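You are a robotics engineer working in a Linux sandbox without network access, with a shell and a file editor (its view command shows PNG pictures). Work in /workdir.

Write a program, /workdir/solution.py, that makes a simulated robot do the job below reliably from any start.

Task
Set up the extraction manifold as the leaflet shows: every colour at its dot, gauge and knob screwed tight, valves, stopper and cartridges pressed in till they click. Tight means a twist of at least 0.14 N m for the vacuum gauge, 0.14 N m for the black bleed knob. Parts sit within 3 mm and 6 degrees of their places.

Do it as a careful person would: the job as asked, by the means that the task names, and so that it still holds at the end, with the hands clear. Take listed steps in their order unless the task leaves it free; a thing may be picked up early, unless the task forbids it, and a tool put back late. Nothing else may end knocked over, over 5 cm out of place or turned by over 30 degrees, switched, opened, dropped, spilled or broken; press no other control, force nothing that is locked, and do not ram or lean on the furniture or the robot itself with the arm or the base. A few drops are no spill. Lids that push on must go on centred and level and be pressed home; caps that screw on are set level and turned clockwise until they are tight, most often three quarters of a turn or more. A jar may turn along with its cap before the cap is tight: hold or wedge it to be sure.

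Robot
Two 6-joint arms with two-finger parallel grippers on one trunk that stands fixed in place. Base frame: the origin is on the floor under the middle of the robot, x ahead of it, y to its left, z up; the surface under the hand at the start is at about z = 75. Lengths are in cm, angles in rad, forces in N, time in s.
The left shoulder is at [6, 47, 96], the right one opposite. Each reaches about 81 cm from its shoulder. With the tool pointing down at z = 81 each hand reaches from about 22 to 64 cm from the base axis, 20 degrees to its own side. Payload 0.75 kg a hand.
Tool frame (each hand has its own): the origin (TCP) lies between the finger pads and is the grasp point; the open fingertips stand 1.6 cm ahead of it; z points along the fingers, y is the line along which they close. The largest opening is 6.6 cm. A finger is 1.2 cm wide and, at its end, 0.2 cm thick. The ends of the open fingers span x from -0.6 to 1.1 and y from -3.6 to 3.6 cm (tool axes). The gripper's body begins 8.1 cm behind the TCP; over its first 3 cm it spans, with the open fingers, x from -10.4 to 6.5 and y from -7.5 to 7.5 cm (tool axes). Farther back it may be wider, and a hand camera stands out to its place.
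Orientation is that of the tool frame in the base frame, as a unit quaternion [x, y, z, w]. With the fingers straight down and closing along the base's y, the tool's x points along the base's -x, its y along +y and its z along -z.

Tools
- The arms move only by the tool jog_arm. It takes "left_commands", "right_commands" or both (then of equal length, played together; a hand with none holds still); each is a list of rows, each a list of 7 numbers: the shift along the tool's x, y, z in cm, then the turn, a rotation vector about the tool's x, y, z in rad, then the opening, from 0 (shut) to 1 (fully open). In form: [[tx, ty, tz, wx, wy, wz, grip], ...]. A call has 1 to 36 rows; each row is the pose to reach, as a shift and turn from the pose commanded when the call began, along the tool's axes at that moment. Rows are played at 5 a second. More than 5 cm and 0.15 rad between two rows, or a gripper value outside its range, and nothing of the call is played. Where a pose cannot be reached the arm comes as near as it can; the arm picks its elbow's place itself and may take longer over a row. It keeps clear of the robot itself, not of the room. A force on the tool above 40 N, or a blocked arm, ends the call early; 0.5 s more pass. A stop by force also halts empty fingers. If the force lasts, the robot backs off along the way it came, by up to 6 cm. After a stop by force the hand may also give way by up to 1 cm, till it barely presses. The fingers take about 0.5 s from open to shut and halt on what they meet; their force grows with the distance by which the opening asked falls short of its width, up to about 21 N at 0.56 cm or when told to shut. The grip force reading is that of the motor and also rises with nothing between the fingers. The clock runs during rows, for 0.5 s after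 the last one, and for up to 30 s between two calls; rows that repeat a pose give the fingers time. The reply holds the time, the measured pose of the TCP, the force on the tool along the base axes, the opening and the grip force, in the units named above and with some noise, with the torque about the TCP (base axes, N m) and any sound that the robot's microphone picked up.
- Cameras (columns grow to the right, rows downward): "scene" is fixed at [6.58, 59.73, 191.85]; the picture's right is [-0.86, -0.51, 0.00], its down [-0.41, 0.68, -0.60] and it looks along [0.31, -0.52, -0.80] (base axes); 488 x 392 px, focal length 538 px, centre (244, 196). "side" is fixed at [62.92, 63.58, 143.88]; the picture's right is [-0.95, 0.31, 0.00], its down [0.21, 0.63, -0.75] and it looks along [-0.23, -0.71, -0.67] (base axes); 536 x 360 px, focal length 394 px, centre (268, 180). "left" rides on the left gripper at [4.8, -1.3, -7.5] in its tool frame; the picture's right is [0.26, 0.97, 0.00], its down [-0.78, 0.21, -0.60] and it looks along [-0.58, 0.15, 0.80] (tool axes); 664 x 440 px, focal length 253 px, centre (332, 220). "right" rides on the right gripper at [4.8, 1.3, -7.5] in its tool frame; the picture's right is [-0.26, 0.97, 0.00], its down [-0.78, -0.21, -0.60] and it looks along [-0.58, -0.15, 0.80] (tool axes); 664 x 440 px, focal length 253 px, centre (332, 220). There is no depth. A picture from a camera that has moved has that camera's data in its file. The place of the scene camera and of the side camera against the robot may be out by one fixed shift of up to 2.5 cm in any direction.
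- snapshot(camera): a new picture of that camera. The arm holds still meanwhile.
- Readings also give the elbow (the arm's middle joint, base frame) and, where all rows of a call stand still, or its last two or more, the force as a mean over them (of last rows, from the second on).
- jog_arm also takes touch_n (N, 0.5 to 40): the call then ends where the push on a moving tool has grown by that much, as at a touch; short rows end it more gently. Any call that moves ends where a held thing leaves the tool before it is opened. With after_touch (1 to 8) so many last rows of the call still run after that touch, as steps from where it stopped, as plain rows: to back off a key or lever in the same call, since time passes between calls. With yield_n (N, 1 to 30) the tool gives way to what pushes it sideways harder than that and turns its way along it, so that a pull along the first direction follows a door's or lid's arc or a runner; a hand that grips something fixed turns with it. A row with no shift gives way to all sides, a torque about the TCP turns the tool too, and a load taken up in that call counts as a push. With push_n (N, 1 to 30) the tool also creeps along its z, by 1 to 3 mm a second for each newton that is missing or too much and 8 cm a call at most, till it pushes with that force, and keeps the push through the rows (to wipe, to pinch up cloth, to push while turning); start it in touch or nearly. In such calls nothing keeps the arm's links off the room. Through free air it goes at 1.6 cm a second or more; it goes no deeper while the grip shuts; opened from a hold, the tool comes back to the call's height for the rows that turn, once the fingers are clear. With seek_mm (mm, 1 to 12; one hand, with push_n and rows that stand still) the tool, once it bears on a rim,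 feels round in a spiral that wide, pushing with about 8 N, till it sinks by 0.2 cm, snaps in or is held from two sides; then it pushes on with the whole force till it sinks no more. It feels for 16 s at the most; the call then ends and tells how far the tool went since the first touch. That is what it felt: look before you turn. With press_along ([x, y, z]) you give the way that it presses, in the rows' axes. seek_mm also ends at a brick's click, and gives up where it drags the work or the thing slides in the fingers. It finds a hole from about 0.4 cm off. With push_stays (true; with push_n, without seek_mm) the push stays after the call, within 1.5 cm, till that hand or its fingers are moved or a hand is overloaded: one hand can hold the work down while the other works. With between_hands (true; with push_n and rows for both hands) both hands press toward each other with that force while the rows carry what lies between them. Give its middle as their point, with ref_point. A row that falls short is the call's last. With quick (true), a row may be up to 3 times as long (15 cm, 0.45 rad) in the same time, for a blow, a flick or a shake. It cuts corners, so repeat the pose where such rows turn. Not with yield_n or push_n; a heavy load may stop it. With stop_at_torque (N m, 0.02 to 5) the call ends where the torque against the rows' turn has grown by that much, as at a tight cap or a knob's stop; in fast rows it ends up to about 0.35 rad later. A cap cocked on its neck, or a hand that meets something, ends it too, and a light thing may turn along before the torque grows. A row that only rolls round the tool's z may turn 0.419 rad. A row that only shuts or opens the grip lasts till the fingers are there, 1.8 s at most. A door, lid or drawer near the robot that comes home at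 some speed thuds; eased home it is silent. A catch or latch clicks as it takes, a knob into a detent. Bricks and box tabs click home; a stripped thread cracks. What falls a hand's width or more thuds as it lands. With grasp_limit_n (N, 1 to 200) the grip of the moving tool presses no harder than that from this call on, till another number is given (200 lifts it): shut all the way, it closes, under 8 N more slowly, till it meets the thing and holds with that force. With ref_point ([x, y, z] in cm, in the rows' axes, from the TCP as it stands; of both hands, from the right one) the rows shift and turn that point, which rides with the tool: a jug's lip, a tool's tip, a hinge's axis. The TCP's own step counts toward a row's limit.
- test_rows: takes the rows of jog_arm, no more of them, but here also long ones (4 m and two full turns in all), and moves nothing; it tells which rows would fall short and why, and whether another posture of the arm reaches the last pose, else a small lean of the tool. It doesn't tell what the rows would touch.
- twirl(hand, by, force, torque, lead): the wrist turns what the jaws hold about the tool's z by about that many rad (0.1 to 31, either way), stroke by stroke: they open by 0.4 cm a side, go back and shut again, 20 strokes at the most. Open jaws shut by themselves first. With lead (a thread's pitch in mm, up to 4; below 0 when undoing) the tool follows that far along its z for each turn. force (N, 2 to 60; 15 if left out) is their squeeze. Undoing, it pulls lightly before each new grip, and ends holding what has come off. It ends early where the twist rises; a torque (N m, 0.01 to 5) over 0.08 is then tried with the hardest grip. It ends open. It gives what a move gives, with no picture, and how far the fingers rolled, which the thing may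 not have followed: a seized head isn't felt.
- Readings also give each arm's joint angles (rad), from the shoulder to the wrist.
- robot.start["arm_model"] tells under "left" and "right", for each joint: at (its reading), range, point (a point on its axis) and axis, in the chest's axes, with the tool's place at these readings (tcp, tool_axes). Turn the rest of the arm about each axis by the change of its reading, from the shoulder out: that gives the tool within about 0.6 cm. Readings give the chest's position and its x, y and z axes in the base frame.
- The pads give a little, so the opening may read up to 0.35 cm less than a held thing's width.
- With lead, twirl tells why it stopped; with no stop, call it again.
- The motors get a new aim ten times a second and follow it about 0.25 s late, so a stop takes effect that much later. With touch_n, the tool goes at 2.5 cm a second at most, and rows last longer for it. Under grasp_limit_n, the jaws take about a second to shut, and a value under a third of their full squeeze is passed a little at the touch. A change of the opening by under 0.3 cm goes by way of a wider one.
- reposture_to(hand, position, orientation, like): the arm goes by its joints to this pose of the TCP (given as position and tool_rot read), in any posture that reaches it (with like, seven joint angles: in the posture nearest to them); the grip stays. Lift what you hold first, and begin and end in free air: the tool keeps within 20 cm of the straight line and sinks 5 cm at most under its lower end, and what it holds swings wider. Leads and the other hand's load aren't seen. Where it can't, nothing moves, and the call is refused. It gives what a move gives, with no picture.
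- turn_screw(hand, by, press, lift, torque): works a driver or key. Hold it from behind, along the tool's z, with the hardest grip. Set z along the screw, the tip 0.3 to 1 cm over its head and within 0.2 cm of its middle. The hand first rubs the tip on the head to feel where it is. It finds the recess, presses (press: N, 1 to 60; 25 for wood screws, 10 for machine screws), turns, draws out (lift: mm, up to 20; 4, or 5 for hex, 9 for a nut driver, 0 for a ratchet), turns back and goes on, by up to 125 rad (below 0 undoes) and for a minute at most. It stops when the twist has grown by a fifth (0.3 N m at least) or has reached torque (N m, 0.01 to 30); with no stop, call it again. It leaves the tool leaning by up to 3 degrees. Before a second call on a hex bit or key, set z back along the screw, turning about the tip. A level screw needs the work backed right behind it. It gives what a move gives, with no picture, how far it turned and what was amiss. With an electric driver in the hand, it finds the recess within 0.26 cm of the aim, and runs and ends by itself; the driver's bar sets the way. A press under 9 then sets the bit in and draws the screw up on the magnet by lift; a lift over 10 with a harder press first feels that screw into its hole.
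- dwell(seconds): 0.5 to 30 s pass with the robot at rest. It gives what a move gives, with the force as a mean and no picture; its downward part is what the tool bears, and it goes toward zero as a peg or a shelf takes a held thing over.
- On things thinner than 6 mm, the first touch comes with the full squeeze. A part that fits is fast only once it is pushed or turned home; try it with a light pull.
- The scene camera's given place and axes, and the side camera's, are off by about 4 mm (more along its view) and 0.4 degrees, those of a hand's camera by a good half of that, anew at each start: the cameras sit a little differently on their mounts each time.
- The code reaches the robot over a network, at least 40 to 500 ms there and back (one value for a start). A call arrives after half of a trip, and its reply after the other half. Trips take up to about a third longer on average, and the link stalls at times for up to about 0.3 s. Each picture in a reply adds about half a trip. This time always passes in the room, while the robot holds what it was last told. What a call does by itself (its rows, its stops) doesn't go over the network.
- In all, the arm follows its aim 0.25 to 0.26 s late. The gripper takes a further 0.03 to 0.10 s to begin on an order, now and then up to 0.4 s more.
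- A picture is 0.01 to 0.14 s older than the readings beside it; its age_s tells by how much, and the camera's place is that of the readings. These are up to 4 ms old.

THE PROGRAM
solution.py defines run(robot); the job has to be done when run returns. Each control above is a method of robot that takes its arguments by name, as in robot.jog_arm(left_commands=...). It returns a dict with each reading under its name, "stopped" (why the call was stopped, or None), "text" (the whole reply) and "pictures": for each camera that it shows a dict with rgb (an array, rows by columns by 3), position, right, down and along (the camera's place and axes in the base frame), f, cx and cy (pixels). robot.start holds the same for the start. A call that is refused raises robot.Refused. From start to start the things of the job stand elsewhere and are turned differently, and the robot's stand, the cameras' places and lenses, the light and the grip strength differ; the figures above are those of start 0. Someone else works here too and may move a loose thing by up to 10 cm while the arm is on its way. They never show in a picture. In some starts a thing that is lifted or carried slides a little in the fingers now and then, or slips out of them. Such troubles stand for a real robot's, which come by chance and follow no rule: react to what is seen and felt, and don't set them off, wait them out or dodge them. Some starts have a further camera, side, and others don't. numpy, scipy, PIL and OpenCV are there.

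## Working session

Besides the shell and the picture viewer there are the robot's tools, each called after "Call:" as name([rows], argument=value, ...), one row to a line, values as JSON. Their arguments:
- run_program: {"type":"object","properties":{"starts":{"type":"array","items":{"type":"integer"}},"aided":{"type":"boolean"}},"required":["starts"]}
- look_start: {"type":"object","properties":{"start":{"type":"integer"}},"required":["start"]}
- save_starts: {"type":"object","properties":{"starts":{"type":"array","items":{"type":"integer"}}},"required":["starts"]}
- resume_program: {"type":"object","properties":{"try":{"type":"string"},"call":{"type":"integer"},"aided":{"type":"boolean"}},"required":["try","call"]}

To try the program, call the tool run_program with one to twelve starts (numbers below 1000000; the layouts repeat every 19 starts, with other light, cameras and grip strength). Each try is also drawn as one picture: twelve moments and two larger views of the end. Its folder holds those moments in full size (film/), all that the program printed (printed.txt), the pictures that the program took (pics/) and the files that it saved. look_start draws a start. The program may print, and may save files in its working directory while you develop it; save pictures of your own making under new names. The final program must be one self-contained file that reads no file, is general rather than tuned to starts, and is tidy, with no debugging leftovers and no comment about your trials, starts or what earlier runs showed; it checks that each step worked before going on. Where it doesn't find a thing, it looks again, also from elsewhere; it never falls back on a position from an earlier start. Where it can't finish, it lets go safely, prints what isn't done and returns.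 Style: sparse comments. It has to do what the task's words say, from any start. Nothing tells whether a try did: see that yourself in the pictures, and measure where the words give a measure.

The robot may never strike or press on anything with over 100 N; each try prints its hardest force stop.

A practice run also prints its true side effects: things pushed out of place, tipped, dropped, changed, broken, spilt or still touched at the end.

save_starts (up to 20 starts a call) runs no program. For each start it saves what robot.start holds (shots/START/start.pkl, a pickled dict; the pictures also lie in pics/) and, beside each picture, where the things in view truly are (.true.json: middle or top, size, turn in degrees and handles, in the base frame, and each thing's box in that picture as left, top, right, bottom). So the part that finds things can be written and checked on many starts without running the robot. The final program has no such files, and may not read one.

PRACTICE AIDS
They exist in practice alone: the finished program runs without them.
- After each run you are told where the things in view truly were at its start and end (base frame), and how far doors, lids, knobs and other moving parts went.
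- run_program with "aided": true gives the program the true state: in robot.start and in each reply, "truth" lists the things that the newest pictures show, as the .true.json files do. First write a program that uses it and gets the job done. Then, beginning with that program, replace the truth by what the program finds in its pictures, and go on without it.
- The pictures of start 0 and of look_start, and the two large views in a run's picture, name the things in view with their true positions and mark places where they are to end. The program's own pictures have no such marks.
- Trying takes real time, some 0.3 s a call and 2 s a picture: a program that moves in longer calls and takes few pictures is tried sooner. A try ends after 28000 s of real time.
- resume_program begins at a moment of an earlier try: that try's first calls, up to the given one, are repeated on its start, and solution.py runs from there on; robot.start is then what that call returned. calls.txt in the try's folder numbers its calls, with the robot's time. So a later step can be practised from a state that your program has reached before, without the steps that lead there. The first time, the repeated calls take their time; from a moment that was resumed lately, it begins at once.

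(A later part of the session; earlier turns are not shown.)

```bash
cd /workdir/dev; cat p1_motion.py
```

```text
"""Sets up the extraction manifold: knob and gauge, rack, tubes, lid, valves and stopper, cartridges."""
import copy
import itertools
import re

import cv2
import numpy as np
from scipy.optimize import linear_sum_assignment
from scipy.spatial.transform import Rotation

UP = np.array([0., 0., 1.])
UPPER, BEND, FORE, HAND = np.hypot(30, 5.955), np.arctan2(5.955, 30), 30., 20.
ROLL_LIMIT = 2.95
FULL_OPEN = 6.6
STIFFNESS = np.array([43., 265., 227., 10.4, 37., 10.4])
# What sets a hand off from its readings: joint offsets, passing joint errors, sag, shoulder place, camera mount.
ERROR_SPREAD = np.repeat([0.02, 0.05, 0.0008, 0.002, 0.008, 0.2, 0.004, 0.25, 0.005], [3, 3, 3, 3, 3, 3, 3, 3, 3])


class Trouble(Exception):
    """Something went wrong that another attempt may mend."""


class Impasse(Trouble):
    """Another attempt is of no use."""


# ---------------------------------------------------------------- geometry

def unit(v):
    return v / np.linalg.norm(v, axis=-1, keepdims=True)


def wrap(a):
    return (a + np.pi) % (2 * np.pi) - np.pi


def spin(w):
    return Rotation.from_rotvec(w).as_matrix()


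def unspin(R):
    return Rotation.from_matrix(R).as_rotvec()


def rot_y(a):
    c, s = np.cos(a), np.sin(a)
    return np.array([[c, 0, s], [0, 1, 0], [-s, 0, c]])


def rot_z(a):
    c, s = np.cos(a), np.sin(a)
    return np.array([[c, -s, 0], [s, c, 0], [0, 0, 1]])


def frame(p=(0, 0, 0), R=np.eye(3)):
    T = np.eye(4)
    T[:3, :3], T[:3, 3] = R, p
    return T


def inv(T):
    return frame(-T[:3, :3].T @ T[:3, 3], T[:3, :3].T)


def at(T, p):
    return np.asarray(p, float) @ T[:3, :3].T + T[:3, 3]


def shifted(T, d):
    return frame(T[:3, 3] + d, T[:3, :3])


def heading(v):
    return np.arctan2(v[1], v[0])


def flat(a):
    return np.array([np.cos(a), np.sin(a), 0.])


def tool(p, facing, lean=0.):
    """Tool pose with level jaws; the fingers lean from straight down toward the heading `facing`."""
    return frame(p, rot_z(facing) @ rot_y(-lean) @ np.diag([-1., 1., -1.]))


def pinch(p, facing, lean=0., across=0.27):
    """The same, with the middle of the pads at p."""
    T = tool([0, 0, 0], facing, lean)
    return shifted(T, p - at(T, [across, 0, 0.9]))


def nudged(T, x, pivot):
    """T shifted by x[:3] and turned by x[3:] about the pivot, all along base axes."""
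    R = spin(x[3:])
    return frame(pivot + x[:3] + R @ (T[:3, 3] - pivot), R @ T[:3, :3])


def nudge(A, B, pivot):
    """The shift and turn about the pivot that take A to B."""
    D = B @ inv(A)
    return np.r_[at(D, pivot) - pivot, unspin(D[:3, :3])]


def gap(A, B):
    """How far two poses are apart, with a turn counted at 8 cm from its axis."""
    return np.linalg.norm(nudge(A, B, A[:3, 3]) * [1, 1, 1, 8, 8, 8])


def blend(A, B, t):
    return frame(A[:3, 3] + t * (B[:3, 3] - A[:3, 3]), A[:3, :3] @ spin(t * unspin(A[:3, :3].T @ B[:3, :3])))


# ---------------------------------------------------------------- arms

class Arm:
    """Moves one arm by its readings and leads each joint's command across its friction band."""

    def __init__(self, link, name):
        self.link, self.name = link, name
        start = link.robot.start
        model = start["arm_model"][name]
        self.shoulder = np.round(start["chest position"], 1) + model["point"][1]
        self.sense = np.sign(model["axis"][0][2])
        self.signs = np.array([self.sense, 1, 1, self.sense, 1, self.sense])
        self.grip, self.load, self.hold = 1., None, np.eye(4)
        self.errors = np.zeros(len(ERROR_SPREAD))
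        self.trim = np.zeros((2, 6))
        self.way = np.zeros(6)
        self.command, self.unsure = self.joints, True

    def read(self, key):
        return self.link.now[f"{self.name}_{key}"]

    @property
    def joints(self):
        return np.delete(self.read("joint angles"), 2) * self.signs

    @property
    def reading(self):
        by_joints = self.forward(self.joints)
        by_pose = frame(self.read("position"), Rotation.from_quat(self.read("tool_rot")).as_matrix())
        return frame(self.read("position"), blend(by_joints, by_pose, 0.5)[:3, :3])

    @property
    def pose(self):
        return self.skew(self.joints) @ self.reading

    @property
    def twist(self):
        """The torque against a clockwise roll, with the wrist's own friction of about 0.05 N m."""
        return -np.dot(self.read("ft_torque"), self.reading[:3, 2])

    def skew(self, q, errors=None):
        """The motion that takes the hand from where it is read to where it is."""
        e = self.errors if errors is None else errors
        hand, fore = 0.24 * np.sin(q[1] + q[2] + q[4]), 0.6 * np.sin(q[1] + q[2])
        sag = np.array([0, e[12] * (0.6 * np.sin(q[1] + BEND) + fore + hand), e[13] * (fore + hand), 0, e[14] * 4 * hand, 0])
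        return nudged(self.forward(q + e[:6] + e[6:12] + sag), e[15:21], self.shoulder) @ inv(self.forward(q))

    def camera(self, given, errors=None):
        e = self.errors if errors is None else errors
        return self.skew(self.joints, e) @ given @ frame(e[21:24], spin(e[24:]))

    def solve(self, T, roll=0., least_bend=0.3):
        """Joint readings at which the hand truly is at T, or None."""
        q = self.inverse(T, roll, BEND)
        q = self.joints if q is None else q
        for _ in range(2):
            q = self.inverse(inv(self.skew(q)) @ T, roll, least_bend)
            if q is None:
                break
        return q

    def forward(self, q):
        R = rot_z(q[0]) @ rot_y(q[1])
        p = self.shoulder + R @ [UPPER * np.sin(BEND), 0, UPPER * np.cos(BEND)]
        R = R @ rot_y(q[2])
        p = p + R[:, 2] * FORE
        R = R @ rot_z(q[3]) @ rot_y(q[4]) @ rot_z(q[5])
        return frame(p + R[:, 2] * HAND, R)

    def inverse(self, T, roll=0., least_bend=0.42):
        w = T[:3, 3] - T[:3, 2] * HAND - self.shoulder
        d = np.linalg.norm(w)
        bend = (d * d - UPPER ** 2 - FORE ** 2) / (2 * UPPER * FORE)
        if not -0.9 < bend < np.cos(least_bend - BEND):
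            return None
        q0, q2 = heading(w), np.arccos(bend) + BEND
        q1 = np.arctan2(np.hypot(w[0], w[1]), w[2]) - np.arccos((UPPER ** 2 + d * d - FORE ** 2) / (2 * UPPER * d)) - BEND
        M = (rot_z(q0) @ rot_y(q1 + q2)).T @ T[:3, :3]
        q5 = roll + wrap(np.arctan2(M[2, 1], -M[2, 0]) - roll)
        return np.array([q0, q1, q2, np.arctan2(M[1, 2], M[0, 2]), np.arccos(np.clip(M[2, 2], -1, 1)), q5])

    def bearing(self, p):
        return heading(np.asarray(p)[:2] - self.shoulder[:2])

    def band(self, q):
        """Joint minus command when the joint has last moved up (row 0) or down (row 1)."""
        out = UPPER * np.sin(q[1] + BEND) + FORE * np.sin(q[1] + q[2])
        return 1e-3 * np.array([[-3, 3, -3, -3, -5, -6], [3, out, 16, 3, 6, 6]]) + self.trim

    def track(self, poses, step=3., turn=0.12):
        """Joint values along straight lines from here through the poses."""
        here, q, out = self.pose, self.joints, []
        for T in poses:
            span = max(np.linalg.norm(T[:3, 3] - here[:3, 3]) / step,
                       np.linalg.norm(unspin(here[:3, :3].T @ T[:3, :3])) / turn)
            n = max(1, int(np.ceil(span - 1e-6)))
            for k in range(1, n + 1):
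                q = self.solve(blend(here, T, k / n), q[5])
                if q is None or abs(q[5]) > ROLL_LIMIT + 0.05:
                    raise Trouble(f"the {self.name} arm cannot reach {np.round(T[:3, 3], 1)}")
                out.append(q)
            here = T
        return out

    def lead(self, path):
        """Commands that make the joints follow the path."""
        q = self.inverse(self.reading, self.joints[5], BEND)
        q = self.joints if q is None else q
        lag, way, anchor, out = q - self.command, self.way.copy(), q.copy(), []
        for target in path:
            moved = np.abs(target - anchor) > [6e-4, 2.5e-3, 1.5e-3, 1e-3, 1e-3, 4e-3]
            way = np.where(moved, np.sign(target - anchor), way)
            low, high = self.band(target)
            short = np.abs(target - q) < 0.02
            edge = np.where(way > 0, np.where(short, np.minimum(lag, low), low),
                            np.where(short, np.maximum(lag, high), high))
            lag = np.where(moved, edge, lag)
            anchor = np.where(moved, target, anchor)
            out.append(anchor - lag)
        return out, way

    def rows(self, commands):
        back, last, out = inv(self.forward(self.command)), np.eye(4), []
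        for q in commands:
            D = back @ self.forward(q)
            rolls_only = np.allclose(D[:3, 2:], np.eye(4)[:3, 2:], atol=1e-9)
            span = max(np.linalg.norm(D[:3, 3] - last[:3, 3]) / 4.9,
                       np.linalg.norm(unspin(last[:3, :3].T @ D[:3, :3])) / (0.41 if rolls_only else 0.145))
            n = max(1, int(np.ceil(span)))
            for k in range(1, n + 1):
                M = blend(last, D, k / n)
                out.append([*M[:3, 3].tolist(), *unspin(M[:3, :3]).tolist(), self.grip])
            last = D
        return out

    def send(self, rows, **options):
        """Returns why the call was stopped, or None."""
        stopped = self.link.call("jog_arm", **{f"{self.name}_commands": rows}, **options)["stopped"]
        if stopped:
            self.command, self.unsure = self.joints - np.clip(0, *self.band(self.joints)), True
        return stopped

    def play(self, commands, **options):
        """Sends joint commands as they are."""
        rows, self.command = self.rows(commands), commands[-1]
        return self.send(rows, **options)

    def follow(self, path):
        while path:
            n, before = min(len(path), 30), self.joints
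            while True:
                commands, way = self.lead(path[:n])
                if len(self.rows(commands)) <= 36 and abs(path[n - 1][5] - before[5]) < 2.6:
                    break
                n -= 1
            stopped = self.play(commands)
            if stopped:
                return stopped
            self.way = way
            self.learn(np.vstack([before, *path[:n]]))
            path = path[n:]
        return None

    def learn(self, path):
        q, side = self.joints, (self.way < 0).astype(int)
        slid = (path[-1] - path[max(0, len(path) - 5)]) * self.way > 0.008
        miss = q - self.command - self.band(q)[side, np.arange(6)]
        self.trim[side, np.arange(6)] += 0.3 * np.clip(miss, -0.01, 0.01) * slid * (not self.unsure)
        self.trim = np.clip(self.trim, -0.012, 0.012)

    def move(self, *poses, step=3.):
        return self.follow(self.track(poses, step))

    def jacobian(self, q):
        T = self.forward(q)
        return np.stack([nudge(T, self.forward(q + 1e-5 * e), T[:3, 3]) * 1e5 for e in np.eye(6)], 1)

    def press(self, T, force, then=(), step=0.5):
        """Moves to T, strains the soft joints to push down by that many newtons, and goes on under that push."""
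        n = len(self.track([T], step))
        commands, self.way = self.lead(self.track([T, *then], step))
        rising = np.linspace(0, force, int(force / 4) + 2)[1:]
        forces = np.r_[np.zeros(n), rising, np.full(len(commands) - n + 1, force)]
        commands = commands[:n] + commands[n - 1:n] * len(rising) + commands[n:] + commands[-1:]
        return self.play([q - f * self.jacobian(q)[2] / 100 / STIFFNESS for q, f in zip(commands, forces)])

    def lean_on(self, force, sink=0.):
        """Pushes down harder by that many newtons, and lets the hand follow by `sink`."""
        q, start = self.joints, self.command.copy()
        start[1:3] = np.maximum(start, q - self.band(q)[0])[1:3]
        J = self.jacobian(q)
        step = force * J[2] / 100 / STIFFNESS + sink * np.linalg.pinv(J)[:, 2]
        return self.play([start - t * step for t in (0.5, 1, 1)])

    def roll(self, to, step=0.4, **options):
        """Turns the last joint alone."""
        commands = np.linspace(self.command, np.r_[self.command[:5], to], int(abs(to - self.command[5]) / step) + 2)[1:]
        for part in np.array_split(commands, int(abs(to - self.command[5]) / 2.9) + 1):
            stopped = self.play(part, **options)
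            if stopped:
                return stopped
        return None

    def jaws(self, *widths, limit=200):
        grips = np.clip(np.divide(widths, FULL_OPEN), 0, 1).tolist()
        self.grip = grips[-1]
        self.send([[0] * 6 + [grip] for grip in grips], grasp_limit_n=limit)
        return self.read("opening")

    def relax(self):
        """Takes the strain off the joints."""
        q = self.joints
        low, high = self.band(q)
        self.play([q - np.clip(q - self.command, low + 0.2 * (high - low), high - 0.2 * (high - low))])

    def reposture(self, q):
        """Commands a posture outright. Rows only add to the command, and a stop or a grip leaves it in doubt."""
        T = self.forward(q)
        self.link.call("reposture_to", hand=self.name, position=T[:3, 3].tolist(),
                       orientation=Rotation.from_matrix(T[:3, :3]).as_quat().tolist(),
                       like=np.insert(q * self.signs, 2, 0.).tolist())
        self.command, self.unsure = q, False


class Link:
    """The robot, its newest readings, and how many parts have clicked in and not popped out again."""

    def __init__(self, robot):
        self.robot, self.now, self.clicks = robot, robot.start, 0

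    def listen(self, reply):
        for sound in re.findall(r"snap|click|pop", " ".join(re.findall(r"heard:.*", reply["text"]))):
            self.clicks += -1 if sound == "pop" else 1
        return reply

    def call(self, name, **options):
        self.now = self.listen(getattr(self.robot, name)(**options))
        return self.now

    def picture(self, camera):
        return self.listen(self.robot.snapshot(camera=camera))["pictures"][camera]
```

```bash
cd /workdir/dev; cat p3_models.py p4_world.py
```

```text
# ---------------------------------------------------------------- the things of the job

BENCH, WHITE, STEEL, SLATE = (0.72, 0.72, 0.70), (0.76, 0.75, 0.76), (0.58, 0.58, 0.6), (0.21, 0.23, 0.27)
GLASS, FUNNEL = (0.78, 0.86, 0.84), (0.4, 0.4, 0.4)
PAINT = {"red": (0.62, 0.15, 0.14), "yellow": (0.72, 0.58, 0.16), "green": (0.17, 0.45, 0.22),
         "blue": (0.15, 0.28, 0.6), "purple": (0.4, 0.19, 0.53), "black": (0.14, 0.14, 0.14), "brass": (0.62, 0.45, 0.15)}
COLOURS = ["red", "yellow", "green", "blue", "purple"]
DOTS = dict(zip(COLOURS + ["black"], (np.arange(6) - 2.5) * 3.2))
PORTS = {"knob": -15.7, "gauge": 16.5}
# How far under the top of its stud a part takes the thread, and how far it is when home.
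THREADS = {"knob": (0.18, 0.72), "gauge": (0.56, 0.9)}
# Length, width at the fingers, and how far over its lower end the pads take a part.
SIZES = {"tube": (8.8, 1.6, 7.2), "valve": (3.17, 1.62, 2.), "stopper": (2.31, 1.4, 1.9), "cartridge": (6.68, 1.58, 4.45),
         "gauge": (3.28, 4.2, 2.1), "knob": (2.39, 2.8, 1.6)}
STUD_TOP, FLOOR, RIM, RACK_TOP, TUBE_SEAT, PLUG, SOCKET_TOP, TIP = 8.04, 1.05, 10.95, 5.4, 0.38, 0.7, 3.47, 0.72

FINGER = [
    np.array([[x, y, 1.8] for x in (-0.2, 0.78) for y in (0.03, 0.2)]
             + [[x, y, -6] for x in (-3.1, 2.4) for y in (0.95, 3.1)]),
    np.array([[1.8 + 1.05 * np.cos(a), y, -5.05 + 1.05 * np.sin(a)] for a in np.arange(12) / 1.91 for y in (0.85, 2.75)]
             + [[x, y, z] for x, z in ((-3.1, -6), (-3.1, -7.5), (1.4, -7.5)) for y in (0.95, 3.)])]


class Part:
    """A round part with its origin at its lower end. It rests on a thing or in a hand."""

    def __init__(self, kind, colour=None):
        self.kind, self.colour = kind, colour
        self.name = f"{colour} {kind}" if colour else kind
        self.home, self.place, self.slot, self.clicked = None, np.eye(4), None, False
        paint, plastic = np.array(PAINT[colour or "black"]), (0.66, 0.66, 0.66)
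        self.body = {
            "tube": [drum(0, 0, (6.15, 8.), 0.8, paint * 0.85).telling(), drum(0, 0, (0.8, 8.8), 0.79, GLASS, 0.4, False)],
            "valve": [drum(0, 0, (1.24, 2.41), 0.81, paint).telling(), drum(0, 0, (2.41, 3.17), 0.58, plastic),
                      spot(0, 0, 3.17, 0.42, FUNNEL, 0.5)],
            "stopper": [drum(0, 0, (0.74, 2.22), 0.7, paint), drum(0, 0, (2.22, 2.31), 0.53, paint)],
            "cartridge": [drum(0, 0, (1.2, 3.92), 0.79, plastic), drum(0, 0, (3.92, 5.9), 0.79, paint).telling(),
                          drum(0, 0, (5.9, 6.6), 0.79, plastic), drum(0, 0, (6.6, 6.68), 1.05, (0.7, 0.7, 0.7)),
                          spot(0, 0, 6.68, 0.62, (0.35, 0.35, 0.35))],
            "gauge": [drum(0, 0, (0, 1.47), 0.7, PAINT["brass"], 0.),
                      drum(0, 0, (1.47, 3.06), 2.11, (0.42, 0.42, 0.42), 0.5),
                      spot(0, 0, 3.28, 1.93, (0.75, 0.75, 0.77), 0.5),
                      spot(0, 0, 3.32, 0.175, (0.2, 0.2, 0.2), 2).telling()],
            "knob": [drum(0, 0, (0, 1.21), 0.7, PAINT["brass"], 0.), drum(0, 0, (1.21, 2.39), 1.4, paint)],
        }[kind]
        self.length, self.width, self.grasp = SIZES[kind]
        self.blocks = self.body + [drum(0, 0, (0, self.length), min(self.width / 2, 0.8), WHITE)]

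    def rest(self, home, place):
        if self.home is not None:
            self.home.parts.remove(self)
        self.home, self.place = home, place
        if home is not None:
            home.parts.append(self)
            self.slot = self.slot or (home, place[:3, 3].copy())


class Thing:
    """Something on the bench or the chamber: its solids, the surfaces by which it is searched for, its outer size."""

    def __init__(self, name, body, probes, size, loose=False, slots=(), band=0., seat=0., mouth=0.):
        self.name, self.body, self.probes, self.size, self.loose = name, body, probes, size, loose
        self.slots, self.band, self.seat, self.mouth, self.grasp = slots, band, seat, mouth, 2.
        self.level, self.tilt, self.parts, self.blocks = 0., np.eye(4), [], body
        self.known, self.astray, self.doubtful = False, False, False

    @property
    def solids(self):
        return self.body + [s for part in self.parts for s in placed(part.body, part.place)]


def make_chamber():
    brass, z = PAINT["brass"], 6.13
    body = [box(11.27, 4.89, (0.45, RIM), GLASS, 0.6, False),
            rod([PORTS["knob"], 0.86, z], [PORTS["knob"], 3., z], 0.38, brass, 0.3).telling()]
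    body += [drum(a * 9.8, b * 3.6, (0, 0.32), 0.68, (0.33, 0.33, 0.33)) for a in (1, -1) for b in (1, -1)]
    body += [rod([x, -4.9, 1.85], [x, -4.88, 1.85], 0.46, np.array(PAINT[c]) * 0.6 + 0.18).telling()
             for c, x in DOTS.items()]
    probes = [(PORTS["knob"], 2., z, "brass", 1)]
    for x in PORTS.values():
        s = np.sign(x)
        body += [box((x - 0.86, x + 0.86), 0.86, (z - 0.97, z + 0.97), brass), drum(x, 0, (z + 0.97, STUD_TOP), 0.39, brass),
                 rod([s * 11.77, 0, z], [x - s * 0.86, 0, z], 0.49, brass),
                 rod([s * 11.27, 0, z], [s * 11.77, 0, z], 0.8, brass, 0)]
        probes += [(x, 0, z, "brass", 3), (s * 13.2, 0, z, "brass", 2)]
    probes += [(x, y, z, "glass", 0.7) for x in (-9, -3, 3, 9) for y in (-3, 3)]
    chamber = Thing("chamber", body, probes, (11.3, 4.9, RIM), True)
    chamber.blocks = body[1:] + [box((s * 10.67, s * 11.27), 4.89, (0, RIM), WHITE) for s in (1, -1)] + \
        [box(11.27, (s * 4.29, s * 4.89), (0, RIM), WHITE) for s in (1, -1)]
    return chamber


def make_rack():
    body = [box(10.5, 4.1, (0, 0.2), WHITE, 0.3)]
    body += [box(9.9, 1.95, z, WHITE, 0.3) for z in ((1.7, 2.1), (4.8, RACK_TOP))]
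    body += [box((s * 9.9, s * 10.3), 1.95, (0.2, 8.6), WHITE, 0.3) for s in (1, -1)]
    for c, x in DOTS.items():
        body += [spot(x, -1.45, RACK_TOP, 0.45, PAINT[c]).telling(), spot(x, 0, RACK_TOP, 0.88, (0.45, 0.44, 0.44))]
    return Thing("rack", body, [(DOTS[c], -1.45, RACK_TOP, c, 1) for c in COLOURS], (10.5, 4.1, 8.6), True,
                 seat=TUBE_SEAT, mouth=RACK_TOP)


def make_lid():
    body = [box(11.55, 5.2, (PLUG, 1.47), WHITE, 0.5), box(9.93, 1.4, (1.47, 2.67), WHITE, 0.3)]
    for c, x in DOTS.items():
        body += [spot(x, -3.17, 1.47, 0.68, PAINT[c]).telling(), drum(x, 0, (2.67, SOCKET_TOP), 0.6, STEEL, 0.5),
                 spot(x, 0, SOCKET_TOP, 0.42, FUNNEL, 0.5)]
    lid = Thing("lid", body, [(x, -3.17, 1.47, c, 1) for c, x in DOTS.items()], (11.6, 5.2, 3.5), True)
    lid.blocks = body + [box(10.6, 4.2, (0, PLUG), WHITE)]
    return lid


def make_holder(name, count, half, top, band, seat, height):
    slots = (np.arange(count) - (count - 1) / 2) * 3.8
    body = [box(half, 1.6, (0.3, top), SLATE), box(half + 1.2, 1.6, (0, 0.3), SLATE)]
    probes = [(x, 0, band, "colour", 1.5) for x in slots] + [(x, 0, 0.3, "black", 1) for x in np.linspace(-half, half, 7)]
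    probes += [(s * (half + 3), 0, 0.3, "pale", 1) for s in (1, -1)]
    return Thing(name, body, probes, (half + 1.2, 1.6, height), False, slots, band, seat, top)


def make_stand():
    probes = [(x, y, 0.5, "black", 0.6) for x in (-5, -3.5, -2, -0.8) for y in (-1.1, 1.1)]
    probes += [(3.5 + x, y, 3.8, "pale", 1) for x, y in ((0.9, 0), (-0.9, 0), (0, 0.9), (0, -0.9))]
    probes += [(x, y, 0.5, "pale", 0.5) for x in (-5.5, -0.5, 5) for y in (-3.3, 3.3)]
    probes += [(-7.5, 0, 0.5, "pale", 2), (7.5, 0, 0.5, "pale", 2)]
    probes += [(x, y, 0.5, "black", 0.6) for x in (1, 5.3) for y in (-1.3, 1.3)]
    body = [box(6., 2., (0, 0.5), SLATE), spot(0, 0, 0.55, 0.36, STEEL).telling()]
    return Thing("stand", body, probes, (6., 2., 1.5), False, (), 0., 0.5, 1.5)


# ---------------------------------------------------------------- where things are

MODEL_NOISE = np.diag(np.repeat([0.03, 0.003], 3) ** 2)
HOLD_SPREADS = [0.14, 0.1, 0.1, 0.012, 0.03, 0.015], [0.45, 0.15, 0.45, 0.03, 0.15, 0.03]


def best_fit(fits):
    return max(fits, key=lambda fit: fit.count * fit.share)


class World:
    """One Kalman filter over the arms' errors, the bench's height and the places of the things."""

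    def __init__(self, link, arms):
        self.link, self.arms = link, arms
        self.chamber, self.rack, self.lid, self.stand = make_chamber(), make_rack(), make_lid(), make_stand()
        self.tubes = make_holder("tube holder", 5, 9.28, 3.3, 7.45, 0.4, 9.2)
        self.valves = make_holder("valve holder", 6, 11.2, 1.55, 2.7, 0.8, 4.)
        self.cartridges = make_holder("cartridge holder", 5, 9.28, 3.1, 5.3, 0.4, 7.1)
        self.things = [self.lid, self.rack, self.valves, self.cartridges, self.tubes, self.stand, self.chamber]
        self.parts = {}
        spread = np.r_[1., ERROR_SPREAD, ERROR_SPREAD, np.ones(3 * len(self.things))]
        self.x, self.P = np.r_[75., np.zeros(len(spread) - 1)], np.diag(spread ** 2)
        n = len(ERROR_SPREAD)
        self.index = {arm: 1 + k * n + np.arange(n) for k, arm in enumerate(arms)}
        self.index.update({thing: 1 + 2 * n + 3 * k + np.arange(3) for k, thing in enumerate(self.things)})
        self.last_joints = {arm: arm.joints for arm in arms}

    @property
    def bench(self):
        return self.x[0]

    def pose(self, thing, x=None):
        x = self.x if x is None else x
        a, b, yaw = x[self.index[thing]]
        return frame([a, b, x[0] + thing.level], rot_z(yaw)) @ thing.tilt

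    def where(self, part):
        return part.place if part.home is None else self.pose(part.home) @ part.place

    def joined(self, thing):
        """The things that move with this one, uppermost first."""
        stack = [t for t in (self.lid, self.rack) if t.level and t.known] + [self.chamber]
        return stack if thing in stack else [thing]

    def put(self, thing, T, shift=1., turn=0.1):
        i = self.index[thing]
        self.x[i] = [*T[:2, 3], heading(T[:2, 0])]
        self.P[i, :] = self.P[:, i] = 0
        self.P[i, i] = np.square([shift, shift, turn])
        thing.known = True

    def loosen(self, thing, shift, turn):
        i = self.index[thing]
        self.P[i, i] += np.square([shift, shift, turn])

    def scenery(self, *without, blocks=False):
        """All known solids in the base frame, those in the hands too."""
        items = [(arm.load, arm.pose @ arm.hold) for arm in self.arms if arm.load is not None]
        for thing in self.things:
            if thing.known and thing not in without:
                items += [(thing, self.pose(thing))] + [(part, self.where(part)) for part in thing.parts]
        return [s for item, T in items if item not in without for s in placed(item.blocks if blocks else item.body, T)]

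    def snap(self, arm):
        shot = Shot(self.link.picture(arm.name))
        shot.hide_fingers(inv(arm.pose) @ arm.camera(shot.T), arm.read("opening"))
        kept = np.exp(-0.02 - np.linalg.norm((arm.joints - self.last_joints[arm]) * [1, 1, 1, 1, 1, 0.3]) / 0.4)
        self.last_joints[arm], i = arm.joints, self.index[arm][6:12]
        self.x[i] *= kept
        self.P[i, :] *= kept
        self.P[:, i] *= kept
        self.P[i, i] += (1 - kept ** 2) * ERROR_SPREAD[6:12] ** 2
        arm.errors = self.x[self.index[arm]]
        return shot

    def slopes(self, arm, shot, thing, pivot):
        """How the thing would seem to move before the camera with each value of the state."""
        C, T = arm.camera(shot.T), self.pose(thing)
        H = np.zeros((6, len(self.x)))
        for i in [0, *self.index[arm], *self.index[thing]]:
            x = self.x.copy()
            x[i] += 1e-4
            H[:, i] = nudge(T, C @ inv(arm.camera(shot.T, x[self.index[arm]])) @ self.pose(thing, x), pivot) * 1e4
        return H

    def match(self, arm, shot, thing, widest=30):
        T = self.pose(thing)
        pivot = at(T, [0, 0, thing.size[2] / 2])
        H = self.slopes(arm, shot, thing, pivot)
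        fit = Fit(shot, arm.camera(shot.T), thing.solids, T, 2 * (H @ self.P @ H.T + MODEL_NOISE), pivot,
                  self.scenery(thing), widest)
        fit.H = H
        return fit

    def absorb(self, fit):
        soften = np.linalg.inv(np.eye(6) + fit.information @ (MODEL_NOISE + fit.H @ self.P @ fit.H.T))
        gain = self.P @ fit.H.T @ soften
        self.x = self.x + gain @ fit.pull
        self.P = self.P - gain @ fit.information @ fit.H @ self.P
        self.P = (self.P + self.P.T) / 2
        for arm in self.arms:
            arm.errors = self.x[self.index[arm]]

    def sight(self, arm, shot, thing):
        """Updates a thing from a picture, searching the whole picture where it is not in its place."""
        if thing.known:
            if thing.loose:
                self.loosen(thing, 0.1, 0.01)
            fit = self.match(arm, shot, thing)
            thing.astray = fit.share < 0.33 and fit.expected > 55
            thing.doubtful |= fit.share < 0.55 and fit.expected > 55
            if fit.share > 0.55 and fit.count > 25:
                self.absorb(fit)
                return True
            if not thing.loose:
                return False
        return self.search(arm, shot, thing)

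    def search(self, arm, shot, thing):
        before, found = (self.x.copy(), self.P.copy(), thing.known), None
        for T in guesses(shot, arm.camera(shot.T), thing.probes, self.bench + thing.level, thing is self.chamber):
            if any(o.known and not o.loose and o is not thing and (np.abs(at(inv(self.pose(o)), T[:3, 3])[:2]) <
                                                                   np.add(o.size[:2], 1)).all() for o in self.things):
                continue
            self.put(thing, T, 0.6, 0.04)
            if not thing.loose and not self.stock(arm, shot, thing):
                continue
            fit = self.match(arm, shot, thing, 12)
            if fit.share < 0.5 or fit.count < 40:
                continue
            marks = fit.good[np.array([s.mark for s in thing.solids])[fit.outline.owner]]
            whole = fit.share > 0.68 and (fit.count > 65 or thing is self.stand) and marks.sum() > max(8, 0.45 * len(marks))
            if (whole or marks.sum() > max(26, 0.8 * len(marks))) and (found is None or fit.count * fit.share > found[0]):
                found = fit.count * fit.share, fit, T, [(p, p.place) for p in thing.parts]
        self.x, self.P, thing.known = before
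        if not thing.loose:
            self.unstock(thing)
        if found is None:
            return False
        _, fit, T, parts = found
        self.put(thing, T, 3., 0.3)
        thing.astray = False
        for part, place in parts:
            part.rest(thing, place)
            self.parts[part.name] = part
        self.absorb(fit)
        for other in self.joined(thing):
            if np.abs(at(inv(self.pose(other)) @ self.pose(thing), [8, 0, 0])[:2] - [8, 0]).max() > 1:
                self.put(other, self.pose(thing), 0.3, 0.03)
        return True

    def in_hand(self, arm, shot):
        """Updates how the load sits in the fingers, allowing for more slip where it does not fit."""
        T, C, others = arm.pose, arm.camera(shot.T), self.scenery(arm.load)
        axes = np.kron(np.eye(2), T[:3, :3])
        fits = [Fit(shot, C, arm.load.body, T @ arm.hold, axes @ np.diag(np.square(spread)) @ axes.T, at(T, [0.27, 0, 0.9]),
                    others, 45) for spread in HOLD_SPREADS]
        fit = fits[int(fits[1].count * fits[1].share > 1.4 * fits[0].count * fits[0].share)]
        note('in hand', fits.index(fit), round(fit.share, 2), round(fit.count), axes.T @ fit.x if fit.count else None)  #D
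        found = fit.share > 0.45 and fit.count > 7
        if found:
            arm.hold = inv(T) @ fit.T
        return found

    def locate(self, arm, shot, part, span=0., side=0.3, height=0.06, tilt=0.02):
        """Updates where a part stands, trying places up to `span` away. False where it is not seen."""
        T, C, others = self.where(part), arm.camera(shot.T), self.scenery(part)
        steps = np.linspace(-span, span, 2 * int(span) + 1)
        spread = np.diag(np.square([side, side, height, tilt, tilt, 0.001]))
        starts = [shifted(T, [x, y, 0]) for x in steps for y in steps]
        fit = best_fit(Fit(shot, C, part.body, S, spread, S[:3, 3], others) for S in starts)
        found = fit.share > 0.5 and fit.count > 7
        if found:
            part.place = part.place @ inv(T) @ fit.T
        note('locate', part.name, round(fit.share, 2), round(fit.count), part.place[:3, 3], part.place[:2, 2])  #D
        return found

    def unstock(self, thing):
        for part in list(thing.parts):
            part.rest(None, part.place)

    def stock(self, arm, shot, thing):
        """Reads which part stands in each place of a holder. False unless the set is complete."""
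        self.unstock(thing)
        if thing is self.stand:
            Part("gauge").rest(thing, frame([3.5, 0, thing.seat]))
            return True
        T, C = self.match(arm, shot, thing, 10).T, arm.camera(shot.T)
        names = list(DOTS)[:len(thing.slots)]
        votes = np.zeros((len(names), len(names)))
        for k, x in enumerate(thing.slots):
            middle = at(T, [x, 0, thing.band])
            front = heading(C[:2, 3] - middle[:2])
            ring = [middle + 0.7 * flat(front + a) + z * UP for a in (-0.7, 0, 0.7) for z in (-0.3, 0, 0.3)]
            uv = shot.pixels(C, np.array(ring))
            if shot.sees(uv).mean() < 0.6:
                return False
            votes[k] = [shot.sample(uv, shot.likeness(c)).mean() * (0.3 if c == "black" else 1) for c in names]
        slots, picks = linear_sum_assignment(-votes)
        for k, c in zip(slots, picks):
            kind = thing.name.split()[0]
            part = Part("stopper") if names[c] == "black" else Part(kind, names[c])
            part.rest(thing, frame([thing.slots[k], 0, thing.seat]))
        return votes[slots, picks].min() > -0.25


def guesses(shot, C, probes, level, two_ways=False, cell=0.4):
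    """Likely level poses of a thing: where most of its probes fall on surfaces of their kind."""
    xs, ys = np.arange(4, 92, cell), np.arange(-72, 60, cell)
    grid = np.stack(np.meshgrid(xs, ys, indexing="ij"), -1).reshape(-1, 2)
    maps = {}
    for _, _, z, kind, _ in probes:
        if (z, kind) not in maps:
            points = np.c_[grid, np.full(len(grid), level + z)]
            uv, to = shot.pixels(C, points), points - C[:3, 3]
            seen = shot.sees(uv) & (to @ C[:3, 2] > 3) & (np.linalg.norm(to, axis=1) < -2.2 * to[:, 2])
            image = (shot.sample(uv, shot.likeness(kind)) * seen - ~seen * 0.2).astype(np.float32).reshape(len(xs), len(ys))
            maps[z, kind] = cv2.GaussianBlur(cv2.dilate(image, np.ones((3, 3))), (0, 0), 0.8)
    edge = int(18 / cell)
    nx, ny = len(xs) - 2 * edge, len(ys) - 2 * edge
    turns = np.radians(np.arange(0, 360, 3))
    score = np.zeros((len(turns), nx, ny), np.float32)
    for k, turn in enumerate(turns):
        for x, y, z, kind, weight in probes:
            i, j = np.round(rot_z(turn)[:2, :2] @ [x, y] / cell).astype(int) + edge
            score[k] += weight * maps[z, kind][i:i + nx, j:j + ny]
    out, least = [], 0.2 * sum(p[4] for p in probes)
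    while len(out) < 6 and score.max() > least:
        least = max(least, 0.6 * score.max())
        k, i, j = np.unravel_index(score.argmax(), score.shape)
        out.append(frame([xs[i + edge], ys[j + edge], level], rot_z(turns[k])))
        score[np.arange(k - 5, k + 6) % len(turns), max(i - 5, 0):i + 6, max(j - 5, 0):j + 6] = -np.inf
    if two_ways and out:
        out.append(out[0] @ frame([0.8, 0, 0], rot_z(np.pi)))
    return out
```

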